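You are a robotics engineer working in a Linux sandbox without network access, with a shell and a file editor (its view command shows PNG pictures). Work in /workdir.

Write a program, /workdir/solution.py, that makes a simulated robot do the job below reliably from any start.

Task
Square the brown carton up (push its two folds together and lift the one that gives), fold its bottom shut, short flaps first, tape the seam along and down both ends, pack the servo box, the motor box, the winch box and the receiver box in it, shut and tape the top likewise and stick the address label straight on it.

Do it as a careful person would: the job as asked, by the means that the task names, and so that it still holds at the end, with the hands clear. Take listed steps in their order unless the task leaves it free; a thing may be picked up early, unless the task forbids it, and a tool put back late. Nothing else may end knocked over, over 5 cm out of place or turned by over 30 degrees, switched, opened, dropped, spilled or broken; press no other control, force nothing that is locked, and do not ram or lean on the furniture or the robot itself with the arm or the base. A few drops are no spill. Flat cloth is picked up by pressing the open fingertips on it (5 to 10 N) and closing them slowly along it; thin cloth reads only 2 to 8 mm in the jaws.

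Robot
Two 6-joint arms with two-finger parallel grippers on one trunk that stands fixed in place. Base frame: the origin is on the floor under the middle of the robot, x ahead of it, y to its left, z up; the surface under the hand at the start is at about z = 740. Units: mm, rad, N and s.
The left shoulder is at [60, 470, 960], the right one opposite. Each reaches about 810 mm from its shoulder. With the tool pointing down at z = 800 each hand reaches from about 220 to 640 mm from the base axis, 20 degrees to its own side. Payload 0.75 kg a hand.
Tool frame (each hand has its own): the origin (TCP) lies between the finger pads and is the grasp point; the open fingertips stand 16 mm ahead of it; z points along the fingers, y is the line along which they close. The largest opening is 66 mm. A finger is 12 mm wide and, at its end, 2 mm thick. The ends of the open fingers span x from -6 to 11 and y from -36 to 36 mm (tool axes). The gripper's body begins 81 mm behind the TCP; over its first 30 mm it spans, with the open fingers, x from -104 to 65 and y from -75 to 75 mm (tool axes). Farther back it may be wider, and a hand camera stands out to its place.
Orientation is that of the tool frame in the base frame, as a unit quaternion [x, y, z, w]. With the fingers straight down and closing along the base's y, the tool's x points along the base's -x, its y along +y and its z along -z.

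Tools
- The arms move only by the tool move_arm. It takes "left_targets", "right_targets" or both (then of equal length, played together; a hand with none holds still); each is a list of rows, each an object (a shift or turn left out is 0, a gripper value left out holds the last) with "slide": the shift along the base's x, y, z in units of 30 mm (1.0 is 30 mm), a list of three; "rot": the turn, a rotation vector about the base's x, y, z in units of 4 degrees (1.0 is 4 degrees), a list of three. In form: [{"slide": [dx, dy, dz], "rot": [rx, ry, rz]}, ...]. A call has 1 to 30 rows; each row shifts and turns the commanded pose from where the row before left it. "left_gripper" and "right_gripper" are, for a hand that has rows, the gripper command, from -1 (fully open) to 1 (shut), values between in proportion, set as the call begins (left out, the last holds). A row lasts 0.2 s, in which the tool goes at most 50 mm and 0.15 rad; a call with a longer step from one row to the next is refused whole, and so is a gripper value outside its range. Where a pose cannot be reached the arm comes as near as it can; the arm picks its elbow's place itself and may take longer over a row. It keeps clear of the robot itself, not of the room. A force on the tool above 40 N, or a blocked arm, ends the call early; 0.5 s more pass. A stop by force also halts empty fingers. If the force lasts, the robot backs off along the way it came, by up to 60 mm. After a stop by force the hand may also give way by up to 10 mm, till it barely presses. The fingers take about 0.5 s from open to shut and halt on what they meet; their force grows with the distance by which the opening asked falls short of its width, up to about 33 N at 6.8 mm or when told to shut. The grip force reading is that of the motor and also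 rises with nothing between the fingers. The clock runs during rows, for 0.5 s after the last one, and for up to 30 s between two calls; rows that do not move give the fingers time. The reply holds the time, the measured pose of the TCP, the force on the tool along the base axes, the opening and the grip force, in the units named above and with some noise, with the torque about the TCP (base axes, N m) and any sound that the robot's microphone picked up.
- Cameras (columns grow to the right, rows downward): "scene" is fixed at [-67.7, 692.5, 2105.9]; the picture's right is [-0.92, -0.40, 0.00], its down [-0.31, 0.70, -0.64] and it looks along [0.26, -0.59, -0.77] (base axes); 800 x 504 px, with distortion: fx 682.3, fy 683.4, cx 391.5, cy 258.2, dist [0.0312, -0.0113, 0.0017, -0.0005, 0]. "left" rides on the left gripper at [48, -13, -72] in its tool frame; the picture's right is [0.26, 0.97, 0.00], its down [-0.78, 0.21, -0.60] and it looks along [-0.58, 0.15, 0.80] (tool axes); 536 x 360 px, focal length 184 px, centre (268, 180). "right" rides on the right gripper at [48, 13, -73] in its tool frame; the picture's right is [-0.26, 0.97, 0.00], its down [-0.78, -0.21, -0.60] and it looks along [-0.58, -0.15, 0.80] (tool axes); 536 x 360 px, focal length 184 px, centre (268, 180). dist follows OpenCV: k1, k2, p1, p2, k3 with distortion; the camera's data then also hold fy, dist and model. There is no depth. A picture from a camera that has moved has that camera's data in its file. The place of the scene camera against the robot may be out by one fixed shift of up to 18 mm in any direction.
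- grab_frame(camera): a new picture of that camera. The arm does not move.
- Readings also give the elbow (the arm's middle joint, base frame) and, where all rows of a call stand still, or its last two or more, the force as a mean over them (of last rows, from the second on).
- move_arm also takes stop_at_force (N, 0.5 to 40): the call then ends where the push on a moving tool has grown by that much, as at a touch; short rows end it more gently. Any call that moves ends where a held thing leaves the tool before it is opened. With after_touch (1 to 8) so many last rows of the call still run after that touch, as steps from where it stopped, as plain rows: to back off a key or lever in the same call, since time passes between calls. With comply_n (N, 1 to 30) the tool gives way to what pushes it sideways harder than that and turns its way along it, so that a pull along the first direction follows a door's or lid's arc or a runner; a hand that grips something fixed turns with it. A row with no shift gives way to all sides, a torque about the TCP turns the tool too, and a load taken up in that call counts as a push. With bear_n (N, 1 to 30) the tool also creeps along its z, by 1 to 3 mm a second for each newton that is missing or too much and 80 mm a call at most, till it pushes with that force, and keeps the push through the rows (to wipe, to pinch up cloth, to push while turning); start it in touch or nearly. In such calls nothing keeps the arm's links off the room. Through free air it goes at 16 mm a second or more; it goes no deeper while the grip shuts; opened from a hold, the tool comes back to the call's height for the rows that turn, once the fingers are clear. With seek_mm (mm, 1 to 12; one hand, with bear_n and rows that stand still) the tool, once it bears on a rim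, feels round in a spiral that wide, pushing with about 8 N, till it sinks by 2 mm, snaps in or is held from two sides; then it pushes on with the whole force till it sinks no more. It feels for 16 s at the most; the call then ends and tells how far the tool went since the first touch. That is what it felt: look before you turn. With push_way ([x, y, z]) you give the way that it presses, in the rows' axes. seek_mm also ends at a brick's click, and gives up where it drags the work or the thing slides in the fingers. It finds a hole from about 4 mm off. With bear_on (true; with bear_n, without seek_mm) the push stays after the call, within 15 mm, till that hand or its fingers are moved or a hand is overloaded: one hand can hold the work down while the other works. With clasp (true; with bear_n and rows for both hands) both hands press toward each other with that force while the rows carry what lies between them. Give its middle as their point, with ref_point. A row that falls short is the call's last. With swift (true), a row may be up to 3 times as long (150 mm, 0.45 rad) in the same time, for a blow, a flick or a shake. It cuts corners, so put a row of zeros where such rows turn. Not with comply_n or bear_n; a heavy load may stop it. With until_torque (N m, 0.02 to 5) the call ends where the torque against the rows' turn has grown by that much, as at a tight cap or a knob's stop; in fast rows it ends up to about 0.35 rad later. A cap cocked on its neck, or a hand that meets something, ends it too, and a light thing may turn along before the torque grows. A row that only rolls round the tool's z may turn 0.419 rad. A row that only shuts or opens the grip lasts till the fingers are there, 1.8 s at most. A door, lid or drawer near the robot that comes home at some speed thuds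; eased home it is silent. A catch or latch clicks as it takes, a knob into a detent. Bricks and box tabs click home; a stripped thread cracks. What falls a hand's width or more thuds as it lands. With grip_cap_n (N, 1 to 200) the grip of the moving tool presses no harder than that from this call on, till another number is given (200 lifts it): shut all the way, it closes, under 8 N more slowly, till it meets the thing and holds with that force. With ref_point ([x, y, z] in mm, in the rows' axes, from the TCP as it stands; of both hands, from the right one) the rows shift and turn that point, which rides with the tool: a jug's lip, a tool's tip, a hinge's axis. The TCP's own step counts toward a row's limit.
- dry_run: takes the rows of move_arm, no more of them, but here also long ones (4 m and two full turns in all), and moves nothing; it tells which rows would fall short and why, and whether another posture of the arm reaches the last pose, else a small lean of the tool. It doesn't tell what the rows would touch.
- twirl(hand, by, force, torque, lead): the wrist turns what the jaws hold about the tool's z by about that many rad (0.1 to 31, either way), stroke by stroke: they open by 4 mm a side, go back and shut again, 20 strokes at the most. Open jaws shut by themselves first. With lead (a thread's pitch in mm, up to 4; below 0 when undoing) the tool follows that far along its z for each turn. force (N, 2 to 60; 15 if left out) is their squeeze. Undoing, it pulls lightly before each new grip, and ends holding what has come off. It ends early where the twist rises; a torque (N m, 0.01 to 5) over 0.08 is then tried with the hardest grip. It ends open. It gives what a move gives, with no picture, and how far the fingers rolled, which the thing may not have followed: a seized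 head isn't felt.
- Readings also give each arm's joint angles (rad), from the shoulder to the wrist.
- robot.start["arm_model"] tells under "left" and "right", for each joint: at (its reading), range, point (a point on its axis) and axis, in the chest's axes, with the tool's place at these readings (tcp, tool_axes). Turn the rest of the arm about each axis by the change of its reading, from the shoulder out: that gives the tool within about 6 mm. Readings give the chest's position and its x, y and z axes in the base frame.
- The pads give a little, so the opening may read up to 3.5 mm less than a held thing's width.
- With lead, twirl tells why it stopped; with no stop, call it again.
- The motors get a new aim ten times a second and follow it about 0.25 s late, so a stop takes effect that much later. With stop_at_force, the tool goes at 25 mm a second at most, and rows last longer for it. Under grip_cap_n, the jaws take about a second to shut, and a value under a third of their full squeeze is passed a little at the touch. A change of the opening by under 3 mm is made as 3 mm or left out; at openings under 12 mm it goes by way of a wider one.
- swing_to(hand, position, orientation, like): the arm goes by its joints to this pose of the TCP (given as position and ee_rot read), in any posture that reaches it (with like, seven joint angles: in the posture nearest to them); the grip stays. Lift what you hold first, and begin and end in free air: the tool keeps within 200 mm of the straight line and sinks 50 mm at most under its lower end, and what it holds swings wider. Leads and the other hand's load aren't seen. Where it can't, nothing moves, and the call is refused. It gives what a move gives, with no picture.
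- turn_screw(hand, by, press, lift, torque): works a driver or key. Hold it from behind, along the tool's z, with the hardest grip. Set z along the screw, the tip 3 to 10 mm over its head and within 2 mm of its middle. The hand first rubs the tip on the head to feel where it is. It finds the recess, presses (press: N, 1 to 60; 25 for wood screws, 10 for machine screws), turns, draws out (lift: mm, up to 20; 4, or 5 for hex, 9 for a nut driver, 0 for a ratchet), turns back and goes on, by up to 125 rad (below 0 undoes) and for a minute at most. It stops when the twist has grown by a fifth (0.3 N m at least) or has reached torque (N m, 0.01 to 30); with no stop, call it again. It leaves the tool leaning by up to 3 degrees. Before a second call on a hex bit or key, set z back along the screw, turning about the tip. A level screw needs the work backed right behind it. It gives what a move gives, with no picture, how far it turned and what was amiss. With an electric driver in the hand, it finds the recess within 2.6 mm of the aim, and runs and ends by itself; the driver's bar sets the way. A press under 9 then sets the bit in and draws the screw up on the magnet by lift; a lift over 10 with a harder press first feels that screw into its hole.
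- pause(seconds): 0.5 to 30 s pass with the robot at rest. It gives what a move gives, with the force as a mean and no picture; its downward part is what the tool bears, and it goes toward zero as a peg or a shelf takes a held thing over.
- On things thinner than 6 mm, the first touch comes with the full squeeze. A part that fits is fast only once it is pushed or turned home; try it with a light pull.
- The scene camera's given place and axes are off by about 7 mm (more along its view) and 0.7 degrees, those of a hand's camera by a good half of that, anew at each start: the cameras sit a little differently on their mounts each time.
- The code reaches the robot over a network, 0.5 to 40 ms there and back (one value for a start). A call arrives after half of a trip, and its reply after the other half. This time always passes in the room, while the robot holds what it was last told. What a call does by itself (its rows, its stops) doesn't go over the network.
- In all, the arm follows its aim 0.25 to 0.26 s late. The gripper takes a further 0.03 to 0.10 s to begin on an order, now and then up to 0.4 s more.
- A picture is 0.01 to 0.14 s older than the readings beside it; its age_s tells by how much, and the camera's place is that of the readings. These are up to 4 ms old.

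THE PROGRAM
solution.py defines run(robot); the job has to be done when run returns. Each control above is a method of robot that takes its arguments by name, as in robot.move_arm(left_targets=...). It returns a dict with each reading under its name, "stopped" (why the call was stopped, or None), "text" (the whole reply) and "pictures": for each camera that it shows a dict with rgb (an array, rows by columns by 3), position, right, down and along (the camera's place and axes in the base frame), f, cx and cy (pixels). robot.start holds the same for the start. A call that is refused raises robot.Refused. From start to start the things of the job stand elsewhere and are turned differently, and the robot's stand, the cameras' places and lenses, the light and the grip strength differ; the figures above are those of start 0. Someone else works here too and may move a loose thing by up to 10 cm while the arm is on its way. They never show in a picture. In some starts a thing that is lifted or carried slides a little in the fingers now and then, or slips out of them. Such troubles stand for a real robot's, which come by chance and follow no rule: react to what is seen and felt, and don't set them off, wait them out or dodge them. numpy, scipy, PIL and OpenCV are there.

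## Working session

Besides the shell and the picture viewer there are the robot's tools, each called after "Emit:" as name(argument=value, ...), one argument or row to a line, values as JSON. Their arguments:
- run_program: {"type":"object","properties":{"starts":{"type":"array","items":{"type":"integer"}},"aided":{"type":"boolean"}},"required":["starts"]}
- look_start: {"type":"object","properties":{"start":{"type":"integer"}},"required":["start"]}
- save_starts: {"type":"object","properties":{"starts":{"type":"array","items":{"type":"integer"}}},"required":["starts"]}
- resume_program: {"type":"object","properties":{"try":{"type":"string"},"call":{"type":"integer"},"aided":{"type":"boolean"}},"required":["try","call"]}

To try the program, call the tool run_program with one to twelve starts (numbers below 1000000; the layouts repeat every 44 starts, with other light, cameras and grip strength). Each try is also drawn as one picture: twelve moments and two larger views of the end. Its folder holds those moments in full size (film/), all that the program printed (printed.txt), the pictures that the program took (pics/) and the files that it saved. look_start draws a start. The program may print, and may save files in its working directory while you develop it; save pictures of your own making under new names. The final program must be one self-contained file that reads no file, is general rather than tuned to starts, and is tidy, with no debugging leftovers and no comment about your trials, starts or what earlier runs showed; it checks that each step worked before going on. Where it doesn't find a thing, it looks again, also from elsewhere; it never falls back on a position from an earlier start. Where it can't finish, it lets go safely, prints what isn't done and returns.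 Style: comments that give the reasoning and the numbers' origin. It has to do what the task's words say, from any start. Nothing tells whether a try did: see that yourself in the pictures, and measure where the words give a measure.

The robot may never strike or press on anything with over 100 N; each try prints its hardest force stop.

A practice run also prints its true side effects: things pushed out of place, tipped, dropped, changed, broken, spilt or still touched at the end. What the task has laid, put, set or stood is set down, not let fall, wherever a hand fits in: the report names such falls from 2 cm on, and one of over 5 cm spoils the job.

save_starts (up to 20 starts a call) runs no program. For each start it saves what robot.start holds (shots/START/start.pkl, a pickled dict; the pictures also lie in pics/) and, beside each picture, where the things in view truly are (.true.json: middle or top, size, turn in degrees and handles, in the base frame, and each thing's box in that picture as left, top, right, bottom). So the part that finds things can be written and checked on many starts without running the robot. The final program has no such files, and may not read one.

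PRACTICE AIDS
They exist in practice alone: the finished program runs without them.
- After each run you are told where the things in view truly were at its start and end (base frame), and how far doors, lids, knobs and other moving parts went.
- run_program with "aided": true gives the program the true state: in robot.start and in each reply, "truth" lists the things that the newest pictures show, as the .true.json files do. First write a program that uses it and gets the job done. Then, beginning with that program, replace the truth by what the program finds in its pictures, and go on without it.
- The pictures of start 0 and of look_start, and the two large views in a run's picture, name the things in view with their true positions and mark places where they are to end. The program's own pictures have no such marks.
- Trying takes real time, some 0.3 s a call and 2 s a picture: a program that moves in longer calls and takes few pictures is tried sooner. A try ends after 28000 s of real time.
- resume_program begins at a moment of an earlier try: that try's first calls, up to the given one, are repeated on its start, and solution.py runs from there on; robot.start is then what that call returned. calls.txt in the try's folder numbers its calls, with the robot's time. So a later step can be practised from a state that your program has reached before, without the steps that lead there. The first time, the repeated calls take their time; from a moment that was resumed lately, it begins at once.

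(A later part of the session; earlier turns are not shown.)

View /workdir/v/a.png

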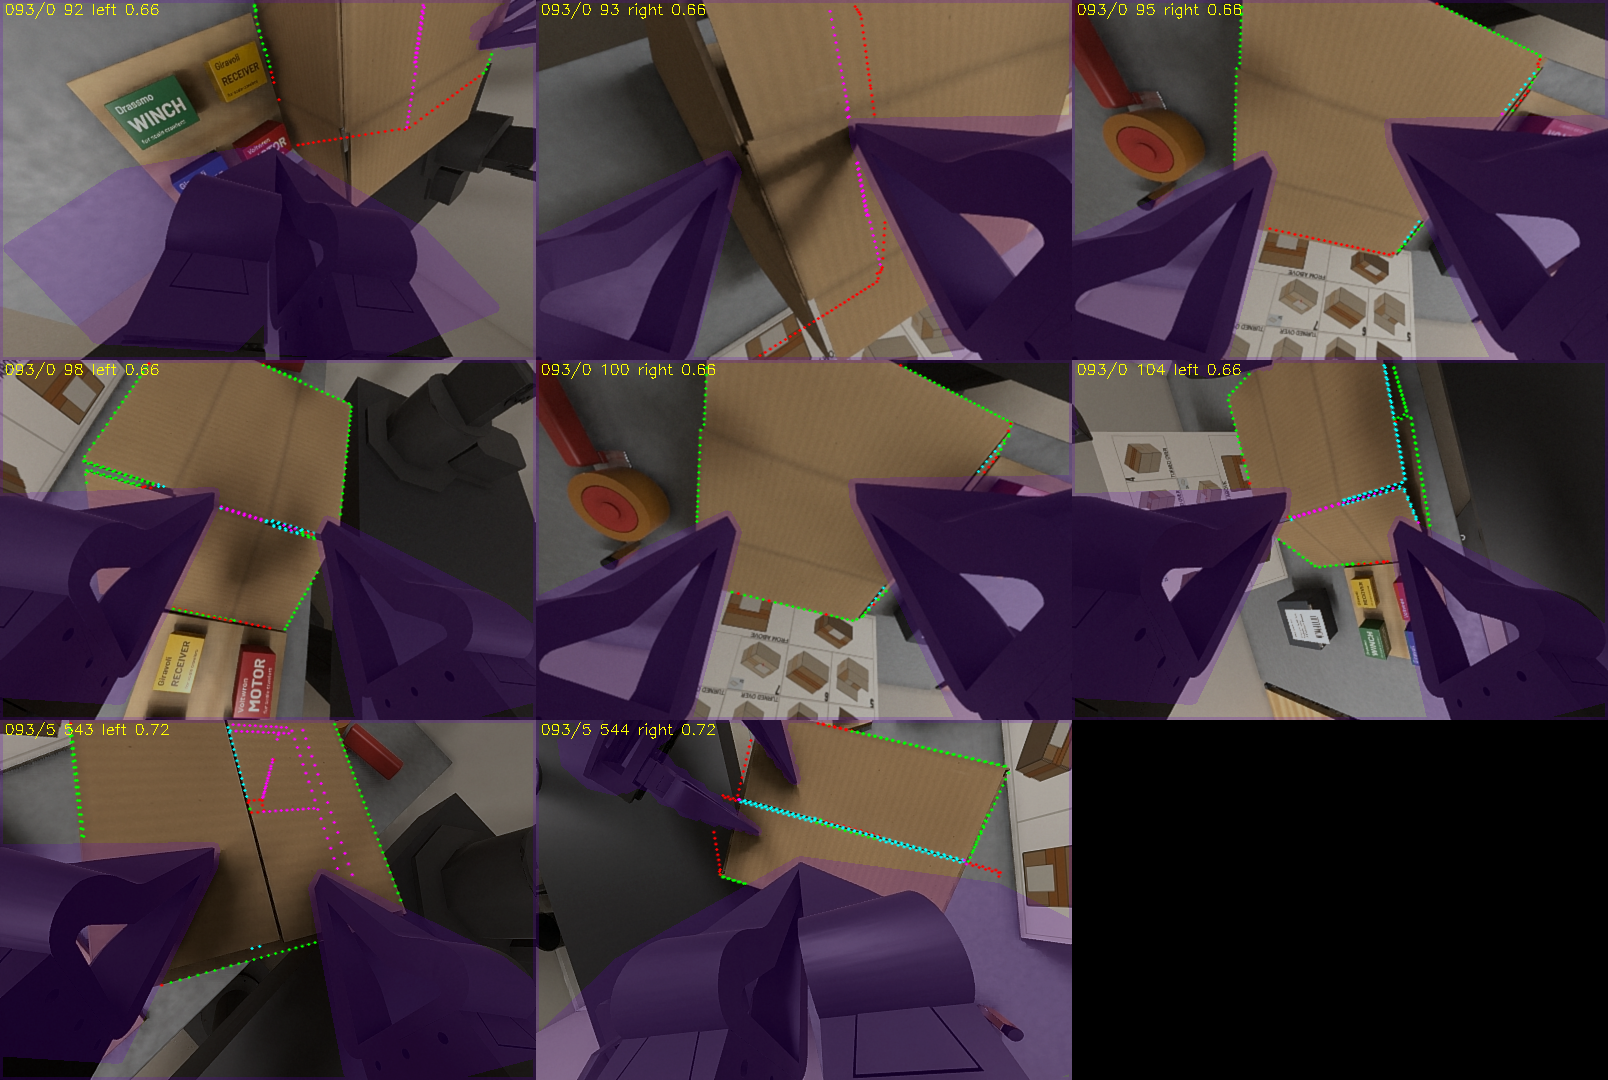

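```bash
cd /workdir && wc -l src/*.py && cat src/p1_geom.py src/p2_arm.py
```

```text
    17 src/dv.py
   168 src/lib.py
   189 src/p1_geom.py
   213 src/p2_arm.py
   135 src/p3_room.py
   187 src/p4_plan.py
   333 src/p5_eye.py
   181 src/p6_things.py
   245 src/p7_know.py
   735 src/p8_steps.py
   103 src/p9_run.py
    19 src/vis0.py
  2525 total
from collections import Counter, namedtuple
from copy import copy
from functools import lru_cache
from itertools import product

import numpy as np
import cv2
from scipy.spatial import ConvexHull
from scipy.spatial.transform import Rotation as Rot

# ---------------------------------------------------------------- geometry

TABLE = 740.0
X, Y, Z = np.eye(3)
RAD = np.pi / 180


def vec(*a):
    return np.array(a, float)


def unit(v):
    v = np.asarray(v, float)
    return v / np.linalg.norm(v)


def rx(a):
    c, s = np.cos(a), np.sin(a)
    return np.array([[1, 0, 0], [0, c, -s], [0, s, c]])


def ry(a):
    c, s = np.cos(a), np.sin(a)
    return np.array([[c, 0, s], [0, 1, 0], [-s, 0, c]])


def rz(a):
    c, s = np.cos(a), np.sin(a)
    return np.array([[c, -s, 0], [s, c, 0], [0, 0, 1]])


def turn(w):
    return cv2.Rodrigues(np.asarray(w, float))[0]


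def turn_of(R):
    return Rot.from_matrix(R).as_rotvec()


def frame(z, x=None, y=None):
    """Axes with z as given and x (or y) as near as can be to the hint."""
    z = unit(z)
    if x is not None:
        x = unit(x - z * np.dot(x, z))
        return np.column_stack([x, np.cross(z, x), z])
    y = unit(y - z * np.dot(y, z))
    return np.column_stack([np.cross(y, z), y, z])


class Pose:
    """A rigid placement: pose @ pose composes, pose(points) carries points over."""

    def __init__(self, p=(0, 0, 0), R=None):
        self.p = np.array(p, float)
        self.R = np.eye(3) if R is None else np.array(R, float)

    def __call__(self, points):
        return np.asarray(points, float) @ self.R.T + self.p

    def __matmul__(self, other):
        return Pose(self(other.p), self.R @ other.R)

    def inv(self):
        return Pose(-self.R.T @ self.p, self.R.T)

    def local(self, points):
        return (np.asarray(points, float) - self.p) @ self.R

    def shifted(self, d):
        return Pose(self.p + d, self.R)

    def toward(self, other, t):
        return Pose(self.p + t * (other.p - self.p), turn(t * turn_of(other.R @ self.R.T)) @ self.R)

    def gap(self, other):
        return np.linalg.norm(other.p - self.p), np.linalg.norm(turn_of(other.R @ self.R.T))

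    @property
    def yaw(self):
        return np.arctan2(self.R[1, 0], self.R[0, 0])


def nudge(x):
    """A small motion from three shifts in mm and three turns in degrees."""
    return Pose(x[:3], turn(x[3:6] * RAD))


def placed(point, R, at):
    """The pose with axes R whose own point `point` lies at `at`."""
    return Pose(np.asarray(at, float) - R @ np.asarray(point, float), R)


DOWN = frame(-Z, x=-X)
TIP = vec(2, 0, 16)     # the middle between the fingertips, in the tool frame


def lean(toward, tilt, roll):
    """Tool axes: tilted from straight down toward a bearing, in degrees. Roll 0 has the camera below."""
    return rz(toward * RAD) @ ry(-tilt * RAD) @ DOWN @ rz(roll * RAD)


def leans(towards, tilts, rolls, axes=np.eye(3)):
    return [axes @ lean(*angles) for angles in product(towards, tilts, rolls)]

# ---------------------------------------------------------------- the arms' kinematics

SIDE = {'left': 1, 'right': -1}
# Links and joint ranges as in robot.start["arm_model"], without its fixed third joint.
UPPER, FORE, HAND = vec(60, 0, 300), 300.0, 200.0
Q_LOW = vec(-3.054, -1.815, 0.035, -3.054, -1.832, -3.054)
Q_HIGH = vec(3.054, 1.221, 3.106, 3.054, 2.199, 3.054)


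def joint_room(q):
    return min((q - Q_LOW).min(), (Q_HIGH - q).min())


class Links:
    """How an arm's six joint angles place its tool; the left arm mirrors the right."""

    def __init__(self, hand, error=Pose()):
        self.hand, self.side = hand, SIDE[hand]
        self.shoulder = Pose((60, 470 * self.side, 960)) @ error

    def chain(self, q):
        """Tool pose, elbow and wrist."""
        m = -self.side
        R = self.shoulder.R @ rz(m * q[0]) @ ry(q[1])
        elbow = self.shoulder.p + R @ UPPER
        R = R @ ry(q[2])
        wrist = elbow + R[:, 2] * FORE
        R = R @ rz(m * q[3]) @ ry(q[4]) @ rz(m * q[5])
        return Pose(wrist + R[:, 2] * HAND, R), elbow, wrist

    def forward(self, q):
        return self.chain(q)[0]

    def slack(self, pose):
        """By how many mm the arm is short of full stretch at a tool pose."""
        return np.linalg.norm(UPPER) + FORE - np.linalg.norm(pose.p - pose.R[:, 2] * HAND - self.shoulder.p)

    def inverse(self, pose):
        """Both wrist postures for a tool pose."""
        m = -self.side
        d = self.shoulder.local(pose.p - pose.R[:, 2] * HAND)
        upper, r = np.linalg.norm(UPPER), np.linalg.norm(d)
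        bend = np.arccos(np.clip((r * r - upper ** 2 - FORE ** 2) / (2 * upper * FORE), -1, 1))
        crank = np.arctan2(UPPER[0], UPPER[2])
        yaw = np.arctan2(d[1], d[0])
        q2 = (np.arctan2(np.hypot(d[0], d[1]), d[2]) - crank
              - np.arctan2(FORE * np.sin(bend), upper + FORE * np.cos(bend)))
        M = (self.shoulder.R @ rz(yaw) @ ry(q2 + bend + crank)).T @ pose.R
        return [vec(m * yaw, q2, bend + crank, m * np.arctan2(s * M[1, 2], s * M[0, 2]),
                    s * np.arccos(np.clip(M[2, 2], -1, 1)), m * np.arctan2(s * M[2, 1], -s * M[2, 0]))
                for s in (1, -1)]

    def follow(self, pose, near):
        """The posture for a pose that lies next to `near`, with the rolls unwrapped."""
        both = [near + (q - near + np.pi) % (2 * np.pi) - np.pi for q in self.inverse(pose)]
        return min(both, key=lambda q: np.abs(q - near).sum())

    def postures(self, pose):
        """The postures that reach a pose with some room to the joints' stops."""
        return [q for q in self.inverse(pose) if joint_room(q) > 0.1] if self.slack(pose) > 4 else []

    def traced(self, q, poses):
        """The postures along poses, starting next to q; None if the arm cannot follow them."""
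        track = []
        for pose in poses:
            before, q = q, self.follow(pose, q)
            if self.slack(pose) < 3 or joint_room(q) < 0.06 or (track and np.abs(q - before).max() > 0.9):
                return None
            track.append(q)
        return track

    def jacobian(self, q):
        """How the fingertips move (mm) for a radian of each joint."""
        here = self.forward(q)(TIP)
        return np.array([self.forward(q + 1e-4 * e)(TIP) - here for e in np.eye(6)]) / 1e-4

# ---------------------------------------------------------------- moving

class Trouble(Exception):
    """A step cannot be done or did not work."""


# The joints as fitted to their readings: springs that sag under the arm's weight, with a friction
# that lets them trail their aim, the more so the more they carry.
STIFF = vec(215, 215, 215, 80, 165, 80)      # N m a radian
WEIGHTS = vec(9.7, 3.8, 2.7)                 # N at elbow, wrist and tool
FRICTION, LOAD_FRICTION = vec(0.18, 0.69, 0.32, 0.16, 0.25, 0.21) * RAD, 0.41
ROWS = 30                                    # the most in one call
OPEN = 66.0


@lru_cache(maxsize=None)
def hand_balls(width):
    """The gripper as balls (x, y, z, radius) in the tool frame, from its data and its pictures."""
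    balls = []
    for s in (1, -1):
        for z, half_x, r, gap in ((14.5, 4, 1.5, 0), (8, 5, 3, 0), (-3, 7, 4.5, 1), (-14, 8, 6.5, 2),
                                  (-27, 10, 9, 3), (-42, 14, 11, 4), (-56, 17, 11, 5), (-70, 14, 11, 5)):
            balls += [(2 + x, s * (width / 2 + gap + r), z, r) for x in (-half_x, half_x)]
    balls += [(x, y, -91, 13) for x in (-12, 12) for y in np.linspace(-64, 64, 7)]       # rail
    balls += [(52, y, -82, 15) for y in (-12, 12)]                                       # camera
    balls += [(-45, 0, -128, 14)] + [(x, y, z, 17) for x, z in ((-70, -128), (-88, -118)) for y in (-9, 9)]
    balls += [(0, 0, z, 30) for z in (-125, -160, -195)]                                 # wrist
    return np.array(balls, float)


class Arm(Links):
    def __init__(self, hand):
        super().__init__(hand)
        self.told = Links(hand)        # the arm as the robot takes it to be
        self.offset = np.zeros(6)      # true joint angle minus its reading
        self.lag = np.zeros(6)         # aim minus reading, but for the sag
        self.goal = None               # the true pose last asked for
        self.asked = OPEN              # the opening last asked for
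        self.load = None               # balls round what it holds, in the tool frame

    def correct(self, errors):
        """Takes in the errors of its six readings (degrees) and of its shoulder's pose."""
        self.offset, self.shoulder = errors[:6] * RAD, self.told.shoulder @ nudge(errors[6:])
        return self

    def bare(self):
        """The arm as it stands now, without its load."""
        arm = copy(self)
        arm.load = None
        return arm

    def read(self, reply):
        self.q = np.array(reply[self.hand + '_joint angles'])[[0, 1, 3, 4, 5, 6]]
        self.width = reply[self.hand + '_gripper_width']

    @property
    def joints(self):
        return self.q + self.offset

    @property
    def pose(self):
        return self.forward(self.joints)

    def balls(self, q=None):
        """Hand, load and links as balls in the base frame."""
        tool, elbow, wrist = self.chain(self.joints if q is None else q)
        own = hand_balls(round(self.width))
        own = own if self.load is None else np.vstack([own, self.load])
        t = np.linspace(0.1, 1, 7)[:, None]
        links = np.vstack([wrist + t * (elbow - wrist), elbow + t[:5] * (self.shoulder.p - elbow)])
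        return np.vstack([np.column_stack([tool(own[:, :3]), own[:, 3]]), np.column_stack([links, [42.0] * len(links)])])

    def sag(self, q):
        """How far the arm's weight takes each joint past its aim."""
        def energy(q):
            tool, elbow, wrist = self.chain(q)
            return WEIGHTS @ (elbow[2], wrist[2], tool.p[2]) / 1000

        return (energy(q) - np.array([energy(q + 1e-4 * e) for e in np.eye(6)])) / 1e-4 / STIFF

    def lead(self, lag, q):
        """The part of a lag that friction accounts for. A little too small a lead converges; too large a one would hunt."""
        most = 0.9 * (FRICTION + LOAD_FRICTION * np.abs(self.sag(q)))
        return np.clip(lag, -most, most)

    def braced(self, pose, force, standing=False):
        """What to ask of the soft arm so that it is at `pose` while its tips push with `force`.

        While the arm stands, friction carries the load on its three pitch joints.
        """
        q = self.follow(pose, self.joints)
        give = self.jacobian(q) @ force / 1000 / STIFF
        return self.forward(q + give * (vec(1, 0, 0, 1, 0, 1) if standing else 1))


class Body:
    """Both arms, commanded in true poses."""

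    def __init__(self, robot):
        self.robot = robot
        self.left, self.right = self.arms = Arm('left'), Arm('right')
        self.take(robot.start)
        for arm in self.arms:
            arm.goal = arm.pose

    def take(self, reply):
        self.reply = reply
        for arm in self.arms:
            arm.read(reply)

    def other(self, arm):
        return self.right if arm is self.left else self.left

    def play(self, tracks, press=(), unled=(), grips=None, rest=0, **options):
        """Runs one pose or posture a row for each arm in `tracks`; tells why it stopped, or None.

        The aim is raised by the sag, and led by the friction in the way that each joint moves.
        An arm in `press` is meant to be held back by something, so its lag is taken as real. For
        a free arm any lag beyond the friction is a drift or a load, and is made up for.
        """
        count = max(len(t) for t in tracks.values())
        for first in range(0, count, ROWS - rest):
            call, aims = dict(options), {}
            for arm, track in tracks.items():
                q, lag = arm.q, arm.lag
                before = arm.told.forward(q + lag - arm.sag(q))
                rows = []
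                for k in range(first, min(first + ROWS - rest, count)):
                    to = track[min(k, len(track) - 1)]
                    arm.goal = to if isinstance(to, Pose) else arm.forward(to)
                    step = (arm.follow(to, q + arm.offset) if isinstance(to, Pose) else to) - arm.offset - q
                    q = q + step
                    lag = arm.lead(lag + 8 * step, q) * (arm not in unled)
                    aim = arm.told.forward(q + lag - arm.sag(q))
                    slide, rot = aim.p - before.p, turn_of(aim.R @ before.R.T)
                    # A row may go 50 mm and 0.15 rad; what is left over goes into the next one.
                    part = min(1, 49 / (np.linalg.norm(slide) + 1e-9), 0.147 / (np.linalg.norm(rot) + 1e-9))
                    before = before.toward(aim, part)
                    rows.append({'slide': (part * slide / 30).tolist(), 'rot': (part * rot / (4 * RAD)).tolist()})
                aims[arm] = arm.told.follow(before, q)
                call[arm.hand + '_targets'] = rows + [{'slide': [0, 0, 0]}] * rest
            for arm, width in (grips or {}).items():
                arm.asked = width
                call[arm.hand + '_gripper'] = float(np.clip(1 - 2 * width / OPEN, -1, 1))
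            self.take(self.robot.move_arm(**call))
            stopped = self.reply['stopped']
            for arm, aim in aims.items():
                lag = aim - arm.q + arm.sag(arm.q)
                arm.lag = lag if arm in press else arm.lead(lag, arm.q)
                if stopped:      # the robot then aims at where it is
                    arm.goal, arm.lag = arm.pose, arm.sag(arm.q)
            if stopped:
                return stopped
        return None

    def move(self, paths, step=30.0, **options):
        """Straight pieces through the given poses, the arms keeping time with each other."""
        tracks = {arm: [] for arm in paths}
        at = {arm: arm.goal if arm in options.get('press', ()) else arm.pose for arm in paths}
        for k in range(max(len(p) for p in paths.values())):
            to = {arm: path[min(k, len(path) - 1)] for arm, path in paths.items()}
            gaps = [at[arm].gap(to[arm]) for arm in paths]
            n = int(np.ceil(max(1, *[max(d / step, a / min(0.12, step / 150)) for d, a in gaps])))
            for arm in paths:
                tracks[arm] += [at[arm].toward(to[arm], (i + 1) / n) for i in range(n)]
            at = to
        return self.play(tracks, **options)

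    def go(self, arm, *path, within=None, **options):
        """Moves one arm; with `within` it then corrects till it is that near (mm)."""
        stopped = self.move({arm: path}, **options)
        for _ in range(4 if within else 0):
            d, a = arm.pose.gap(path[-1])
            if stopped or (d < within and a < within / 150):
                break
            stopped = self.move({arm: [path[-1]]})
        return stopped

    def carry(self, arm, path, within=2, **options):
        """Moves a hand that holds something."""
        if self.go(arm, *path, within=within, **options):
            raise Trouble('the %s hand was stopped or lost its hold' % arm.hand)

    def push(self, arm, path, **options):
        """Moves one arm against something that holds it back."""
        if self.move({arm: path}, press=[arm], **options):
            raise Trouble('the %s hand was stopped' % arm.hand)

    def turn_wrist_over(self, arm):
        """Next to a straight wrist the tool's poses do not tell its two rolls apart, so this goes by the joints."""
        q = arm.q * vec(1, 1, 1, 1, -1, 1)
        to = arm.told.forward(q)
        self.take(self.robot.swing_to(hand=arm.hand, position=to.p.tolist(), like=np.insert(q, 2, 0).tolist(),
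                                      orientation=Rot.from_matrix(to.R).as_quat().tolist()))
        arm.goal, arm.lag = arm.pose, q - arm.q + arm.sag(arm.q)
        if np.abs(q - arm.q).max() > 0.2:
            raise Trouble('the %s wrist does not turn over' % arm.hand)

    def hands(self, widths, **options):
        """Sets the openings while the arms stand still."""
        call = {}
        for arm, width in widths.items():
            if width != arm.asked or options:
                arm.asked = width
                call[arm.hand + '_targets'] = [{'slide': [0, 0, 0]}] * 3
                call[arm.hand + '_gripper'] = float(np.clip(1 - 2 * width / OPEN, -1, 1))
        if call:
            self.take(self.robot.move_arm(**call, **options))

    def grip(self, arm, width, **options):
        self.hands({arm: width}, **options)
        return arm.width
```

```bash
cd /workdir && cat src/p3_room.py src/p4_plan.py
```

```text
# ---------------------------------------------------------------- what is in the way

class Block:
    """A box: pose of its middle and its half sizes."""

    def __init__(self, pose, size):
        self.pose, self.half = pose, np.asarray(size, float) / 2


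def span(pose, low, high):
    """The block between two corners given in `pose`."""
    low, high = np.asarray(low, float), np.asarray(high, float)
    return Block(pose @ Pose((low + high) / 2), np.abs(high - low))


class Blocks:
    """Many blocks, asked at once."""

    def __init__(self, blocks):
        self.R = np.array([b.pose.R for b in blocks])
        self.p = np.array([b.pose.p @ b.pose.R for b in blocks])[:, None]
        self.half = np.array([b.half for b in blocks])[:, None]

    def clearance(self, balls):
        d = np.abs(balls[:, :3] @ self.R - self.p) - self.half
        return (np.sqrt((np.maximum(d, 0) ** 2).sum(-1)) + np.minimum(d.max(-1), 0) - balls[:, 3]).min()


def apart(a, b):
    return (np.linalg.norm(a[:, None, :3] - b[None, :, :3], axis=2) - a[:, None, 3] - b[None, :, 3]).min()


# ---------------------------------------------------------------- the carton

# Sizes between the creases, measured on the pictures. The carton's frame has its origin in the
# middle of the front wall's outer face; x runs from the bottom to the top, y along the wall to the
# left, z toward the back wall. Lying flat or squared up, its axes are about the robot's.
LONG, WIDE, HIGH, FLAP, CARD = 240.0, 170.0, 101.0, 85.0, 4.0
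WALLS = ('front', 'left', 'back', 'right')


class Carton:
    """Its pose, the angle between front and left wall, and how far each flap is folded in."""

    def __init__(self, pose, shear=np.pi / 2, folds=None):
        self.pose, self.shear, self.folds = pose, shear, dict(folds or {})

    @staticmethod
    def standing(place, yaw, up, shear=np.pi / 2, folds=None):
        """On the table with the end `up` uppermost; at yaw 0 its left wall is on the left."""
        way = 1 if up == 'bottom' else -1
        foot = HIGH / 2 + (FLAP if up == 'bottom' else CARD)
        R = rz(yaw) @ ry(way * np.pi / 2)
        return Carton(placed(Carton(Pose(), shear).middle + X * way * foot, R, vec(*place[:2], TABLE)), shear, folds)

    @property
    def middle(self):
        return self.pose([0, -WIDE / 2 * np.cos(self.shear), WIDE / 2 * np.sin(self.shear) + CARD / 2])

    @property
    def yaw(self):
        return np.arctan2(-self.pose.R[0, 1], self.pose.R[1, 1])

    @property
    def up(self):
        """The end that is uppermost, or None while it lies."""
        return None if abs(self.pose.R[2, 0]) < 0.7 else 'top' if self.pose.R[2, 0] > 0 else 'bottom'

    def swing_to(self, yaw):
        """The least turn to a yaw; the carton looks the same from the front and from behind."""
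        return (yaw - self.yaw + np.pi / 2) % np.pi - np.pi / 2

    def near(self, place, yaw, mm, degrees):
        return np.linalg.norm(self.middle[:2] - place) < mm and abs(self.swing_to(yaw)) < degrees * RAD

    def moved(self, motion):
        return Carton(motion @ self.pose, self.shear, self.folds)

    def sheared(self, shear):
        """Lying, it keeps its lower wall; standing, its middle."""
        other = Carton(self.pose, shear, self.folds)
        return other.moved(Pose(self.middle - other.middle)) if self.up else other

    @property
    def rim(self):
        """The middle of a standing carton's upper rim; x runs along the seam, away from the left arm."""
        along = self.pose.R[:, 1] * np.sign(self.pose.R[:, 1] @ vec(0.6, -0.8, 0))
        return Pose(self.middle + Z * HIGH / 2, frame(Z, x=along))

    def folded(self, folds):
        return Carton(self.pose, self.shear, {**self.folds, **folds})

    def plates(self):
        """Walls and flaps as name: (pose, length, height).

        A plate's y runs along its crease from the pose's origin, x away from it, z into the carton.
        """
        up = vec(0, -np.cos(self.shear), np.sin(self.shear)) * WIDE
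        corners = [vec(0, -LONG / 2, CARD / 2), vec(0, LONG / 2, CARD / 2)]
        corners += [corners[1] + up, corners[0] + up]
        plates = {}
        for k, wall in enumerate(WALLS):
            a, b = corners[k], corners[(k + 1) % 4]
            length, short = (WIDE, True) if k % 2 else (LONG, False)
            along = (b - a) / length
            middle = self.pose @ Pose((a + b) / 2, np.column_stack([X, along, vec(0, -along[2], along[1])]))
            plates[wall] = middle @ Pose((-HIGH / 2, 0, 0)), length, HIGH
            for end, R in (('top', np.eye(3)), ('bottom', rz(np.pi))):
                crease = Pose(R[:, 0] * (HIGH / 2 - CARD * short), R @ ry(-self.folds.get((wall, end), 0.0)))
                plates[wall, end] = middle @ crease, length - 5, FLAP
        return plates

    def plate(self, name):
        return self.plates()[name][0]

    @property
    def upper_flaps(self):
        """In the order of folding: the short ones on the left and right, then the long ones at the rim's +y and -y."""
        inward, R = {wall: self.plate(wall).R[:, 2] for wall in WALLS}, self.rim.R
        return [(max(WALLS, key=lambda wall: inward[wall] @ way), self.up) for way in (R[:, 0], -R[:, 0], -R[:, 1], R[:, 1])]

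    @property
    def loose_flaps(self):
        """The upper flaps that no other one lies on."""
        flaps = self.upper_flaps if self.up else []
        return flaps[2:] if any(self.fold(flap) > 40 for flap in flaps[2:]) else flaps

    def fold(self, flap):
        """In degrees."""
        return self.folds.get(flap, 0) / RAD

    def blocks(self, without=()):
        return [span(pose, (0, -length / 2, -CARD / 2), (height, length / 2, CARD / 2))
                for name, (pose, length, height) in self.plates().items() if name not in without]

# ---------------------------------------------------------------- finding a way

def between(poses, step=25.0):
    """The poses with more of them put in between."""
    out = [poses[0]]
    for a, b in zip(poses, poses[1:]):
        d, angle = a.gap(b)
        n = int(np.ceil(max(1, d / step, angle * 200 / step)))
        out += [a.toward(b, (i + 1) / n) for i in range(n)]
    return out


class Space:
    """How clear an arm's postures are of the things, the table and the other arm."""

    def __init__(self, body, arm, blocks):
        self.arm, self.other = arm, body.other(arm).balls()
        self.blocks = Blocks(list(blocks) + [span(Pose(), (-400, -1200, 600), (1400, 1200, TABLE))]
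                             + [span(Pose(), (-400, -700, 600), (175, 700, 820))]
                             + [span(a.shoulder, (-100, -75, -250), (60, 75, -70)) for a in body.arms])

    def room(self, q):
        balls = self.arm.balls(q)
        return min(self.blocks.clearance(balls), apart(balls, self.other) - 10)

    def free(self, a, b, need):
        """Whether the straight way in the joints keeps the clearance that `need` asks for."""
        n = int(np.abs(b - a) @ REACH / 18) + 2
        steps = (a + t * (b - a) for t in np.random.default_rng(0).permutation(np.linspace(0, 1, n)))
        return all(self.room(q) >= need(q) for q in steps)

    def way(self, a, b, margin):
        """Postures from a to b. Near ends that are tight themselves the margin is eased."""
        ends = [(q, self.room(q) - 1.5) for q in (a, b)]

        def need(q):
            return min([margin] + [r + 0.08 * max(0, np.abs(q - e) @ REACH - 30) for e, r in ends])

        rng = np.random.default_rng(1)
        trees = [[(a, None)], [(b, None)]]
        path = [a, b] if self.free(a, b, need) else None
        for k in range(2500):
            if path:
                break
            mine, theirs = trees[k % 2], trees[1 - k % 2]
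            aim = mine[rng.integers(len(mine))][0] + rng.normal(size=6) * rng.choice([25, 60, 130]) / REACH
            if k % 3 == 0:
                here = self.arm.forward(mine[-1][0])
                aim = self.arm.follow(here.shifted(Z * rng.uniform(20, 120) - here.R[:, 2] * rng.uniform(0, 60)), mine[-1][0])
            near = min(mine, key=lambda node: np.abs(node[0] - aim) @ REACH)
            if joint_room(aim) < 0.1 or aim[4] * np.sign(a[4]) < 0.25 or not self.free(near[0], aim, need):
                continue
            mine.append((aim, near))
            meet = min(theirs, key=lambda node: np.abs(node[0] - aim) @ REACH)
            if self.free(aim, meet[0], need):
                halves = [[], []]
                for half, node in zip(halves, (mine[-1], meet)):
                    while node:
                        half.append(node[0])
                        node = node[1]
                path = (halves[0][::-1] + halves[1])[::1 if k % 2 == 0 else -1]
        if not path:
            raise Trouble('the %s arm finds no free way' % self.arm.hand)
        short = [0]
        while short[-1] < len(path) - 1:
            i = short[-1]
            short.append(next(j for j in range(len(path) - 1, i, -1)
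                              if j == i + 1 or self.free(path[i], path[j], need)))
        return [path[i] for i in short]

    def gate(self, a, b, margin):
        """A posture between a and b with room to swing the wrist through straight."""
        level = a[4] / (a[4] - b[4])
        for lift in (0, 0.25, 0.5):
            for t in sorted(np.linspace(0, 1, 7), key=lambda t: abs(t - level)):
                ends = [a + t * (b - a) - vec(0, lift, 0, 0, 0, 0) for _ in range(2)]
                ends[0][4], ends[1][4] = 0.35 * np.sign(a[4]), 0.35 * np.sign(b[4])
                if joint_room(ends[0]) > 0.1 and self.free(*ends, lambda q: margin + 10):
                    return ends[0]
        raise Trouble('the %s arm has no room to turn its wrist over' % self.arm.hand)


# About how far the hand's parts go, in mm, for a radian of each joint.
REACH = vec(550, 550, 450, 180, 250, 110)


def swing(body, arm, way, step=35.0):
    """Moves the arm through these postures, straight in its joints."""
    track = []
    for a, b in zip(way, way[1:]):
        poses = [arm.forward(a + t * (b - a)) for t in np.linspace(0, 1, 9)]
        d, angle = np.max([p.gap(n) for p, n in zip(poses, poses[1:])], axis=0) * 8
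        n = int(np.ceil(max(1, d / step, angle * 280 / step, np.abs(b - a).max() * 250 / step)))
        track += [a + (b - a) * (i + 1) / n for i in range(n)]
    if body.play({arm: track + track[-1:]}):
        raise Trouble('the %s arm met something on its way' % arm.hand)


def retreat(body, arm, *shifts, step=18.0):
    """Takes the fingertips away by these steps. Where the wrist would come straight or to a stop, it is kept stiff."""
    way = [arm.joints]
    for shift in shifts:
        n = int(np.linalg.norm(shift) / 20) + 1
        for _ in range(n):
            before = way[-1]
            aim = arm.forward(before).shifted(shift / n)
            q = arm.follow(aim, before)
            if (q[4] * np.sign(before[4]) < min(0.3, abs(before[4])) or joint_room(q) < min(0.08, joint_room(before))
                    or arm.slack(aim) < 8):
                q = before.copy()
                for _ in range(5):
                    J = arm.jacobian(q)[:3]
                    q[:3] += np.linalg.solve(J @ J.T + 900 * np.eye(3), J @ (aim(TIP) - arm.forward(q)(TIP)))
            way.append(q)
    swing(body, arm, way, step + 3)


def travel(body, arm, goal, blocks, margin=22.0, within=None, step=35.0):
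    """Takes the arm round the things to a posture, or to a pose in the nearest posture."""
    if isinstance(goal, Pose):
        choice = arm.postures(goal)
        if not choice:
            raise Trouble('the %s arm cannot reach its place' % arm.hand)
        goal = min(choice, key=lambda q: np.abs(q - arm.joints) @ REACH)
    space = Space(body, arm, blocks)
    if arm.joints[4] * goal[4] < 0:
        swing(body, arm, space.way(arm.joints, space.gate(arm.joints, goal, margin), margin), step)
        body.turn_wrist_over(arm)
    swing(body, arm, space.way(arm.joints, goal, margin), step)
    if within:
        end = arm.forward(goal)
        if max(np.multiply(arm.pose.gap(end), (1, 150))) > within:
            body.go(arm, end, within=within)


Plan = namedtuple('Plan', 'arm path posture room')


def choose(body, arm, options, blocks, work=(), beyond=(), enough=15.0, step=30.0):
    """The best of several lists of poses, with the posture to begin it in and its clearance.

    `blocks` must be kept clear of all along; `work` is what the fingers are meant to touch, so only
    the rest of the hand must keep clear of it, and only in the first two poses. Poses `beyond`
    the path's end need only be within reach.
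    """
    space = Space(body, arm, blocks)
    work = Blocks(work) if work else None
    best = None
    for poses in options:
        for q in arm.postures(poses[0]):
            dense = between(poses, step)
            track = arm.traced(q, dense)
            if not track or not arm.traced(track[-1], between([poses[-1], *beyond], step)):
                continue
            # Soft joints track badly at full stretch, next to a stop and with a straight wrist.
            score = -np.abs(q - arm.joints) @ REACH / 700
            score -= max(0, 35 - min(arm.slack(p) for p in poses)) / 4
            score -= max(0, 0.3 - min(joint_room(t) for t in track)) * 25
            score -= max(0, 0.4 - min(abs(t[4]) for t in track)) * 50
            room = enough
            for k, t in enumerate(track):
                if best and score + room < best[0]:
                    break
                balls = arm.balls(t)
                body_balls = balls[balls[:, 3] > 6]
                room = min(room, space.blocks.clearance(body_balls), apart(balls, space.other) - 5)
                if work and k <= len(between(poses[:2], step)) - 1:
                    room = min(room, work.clearance(balls[balls[:, 3] > 11.5]))
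            if not best or score + room > best[0]:
                best = score + room, Plan(arm, poses, q, room)
    if not best:
        raise Trouble('the %s arm has no posture for its next step' % arm.hand)
    return best[1]


def possible(plan, cases):
    """What `plan` gives for those cases that it can deal with."""
    found = []
    for case in cases:
        try:
            found.append(plan(case))
        except Trouble as trouble:
            last = trouble
    if not found:
        raise last
    return found
```

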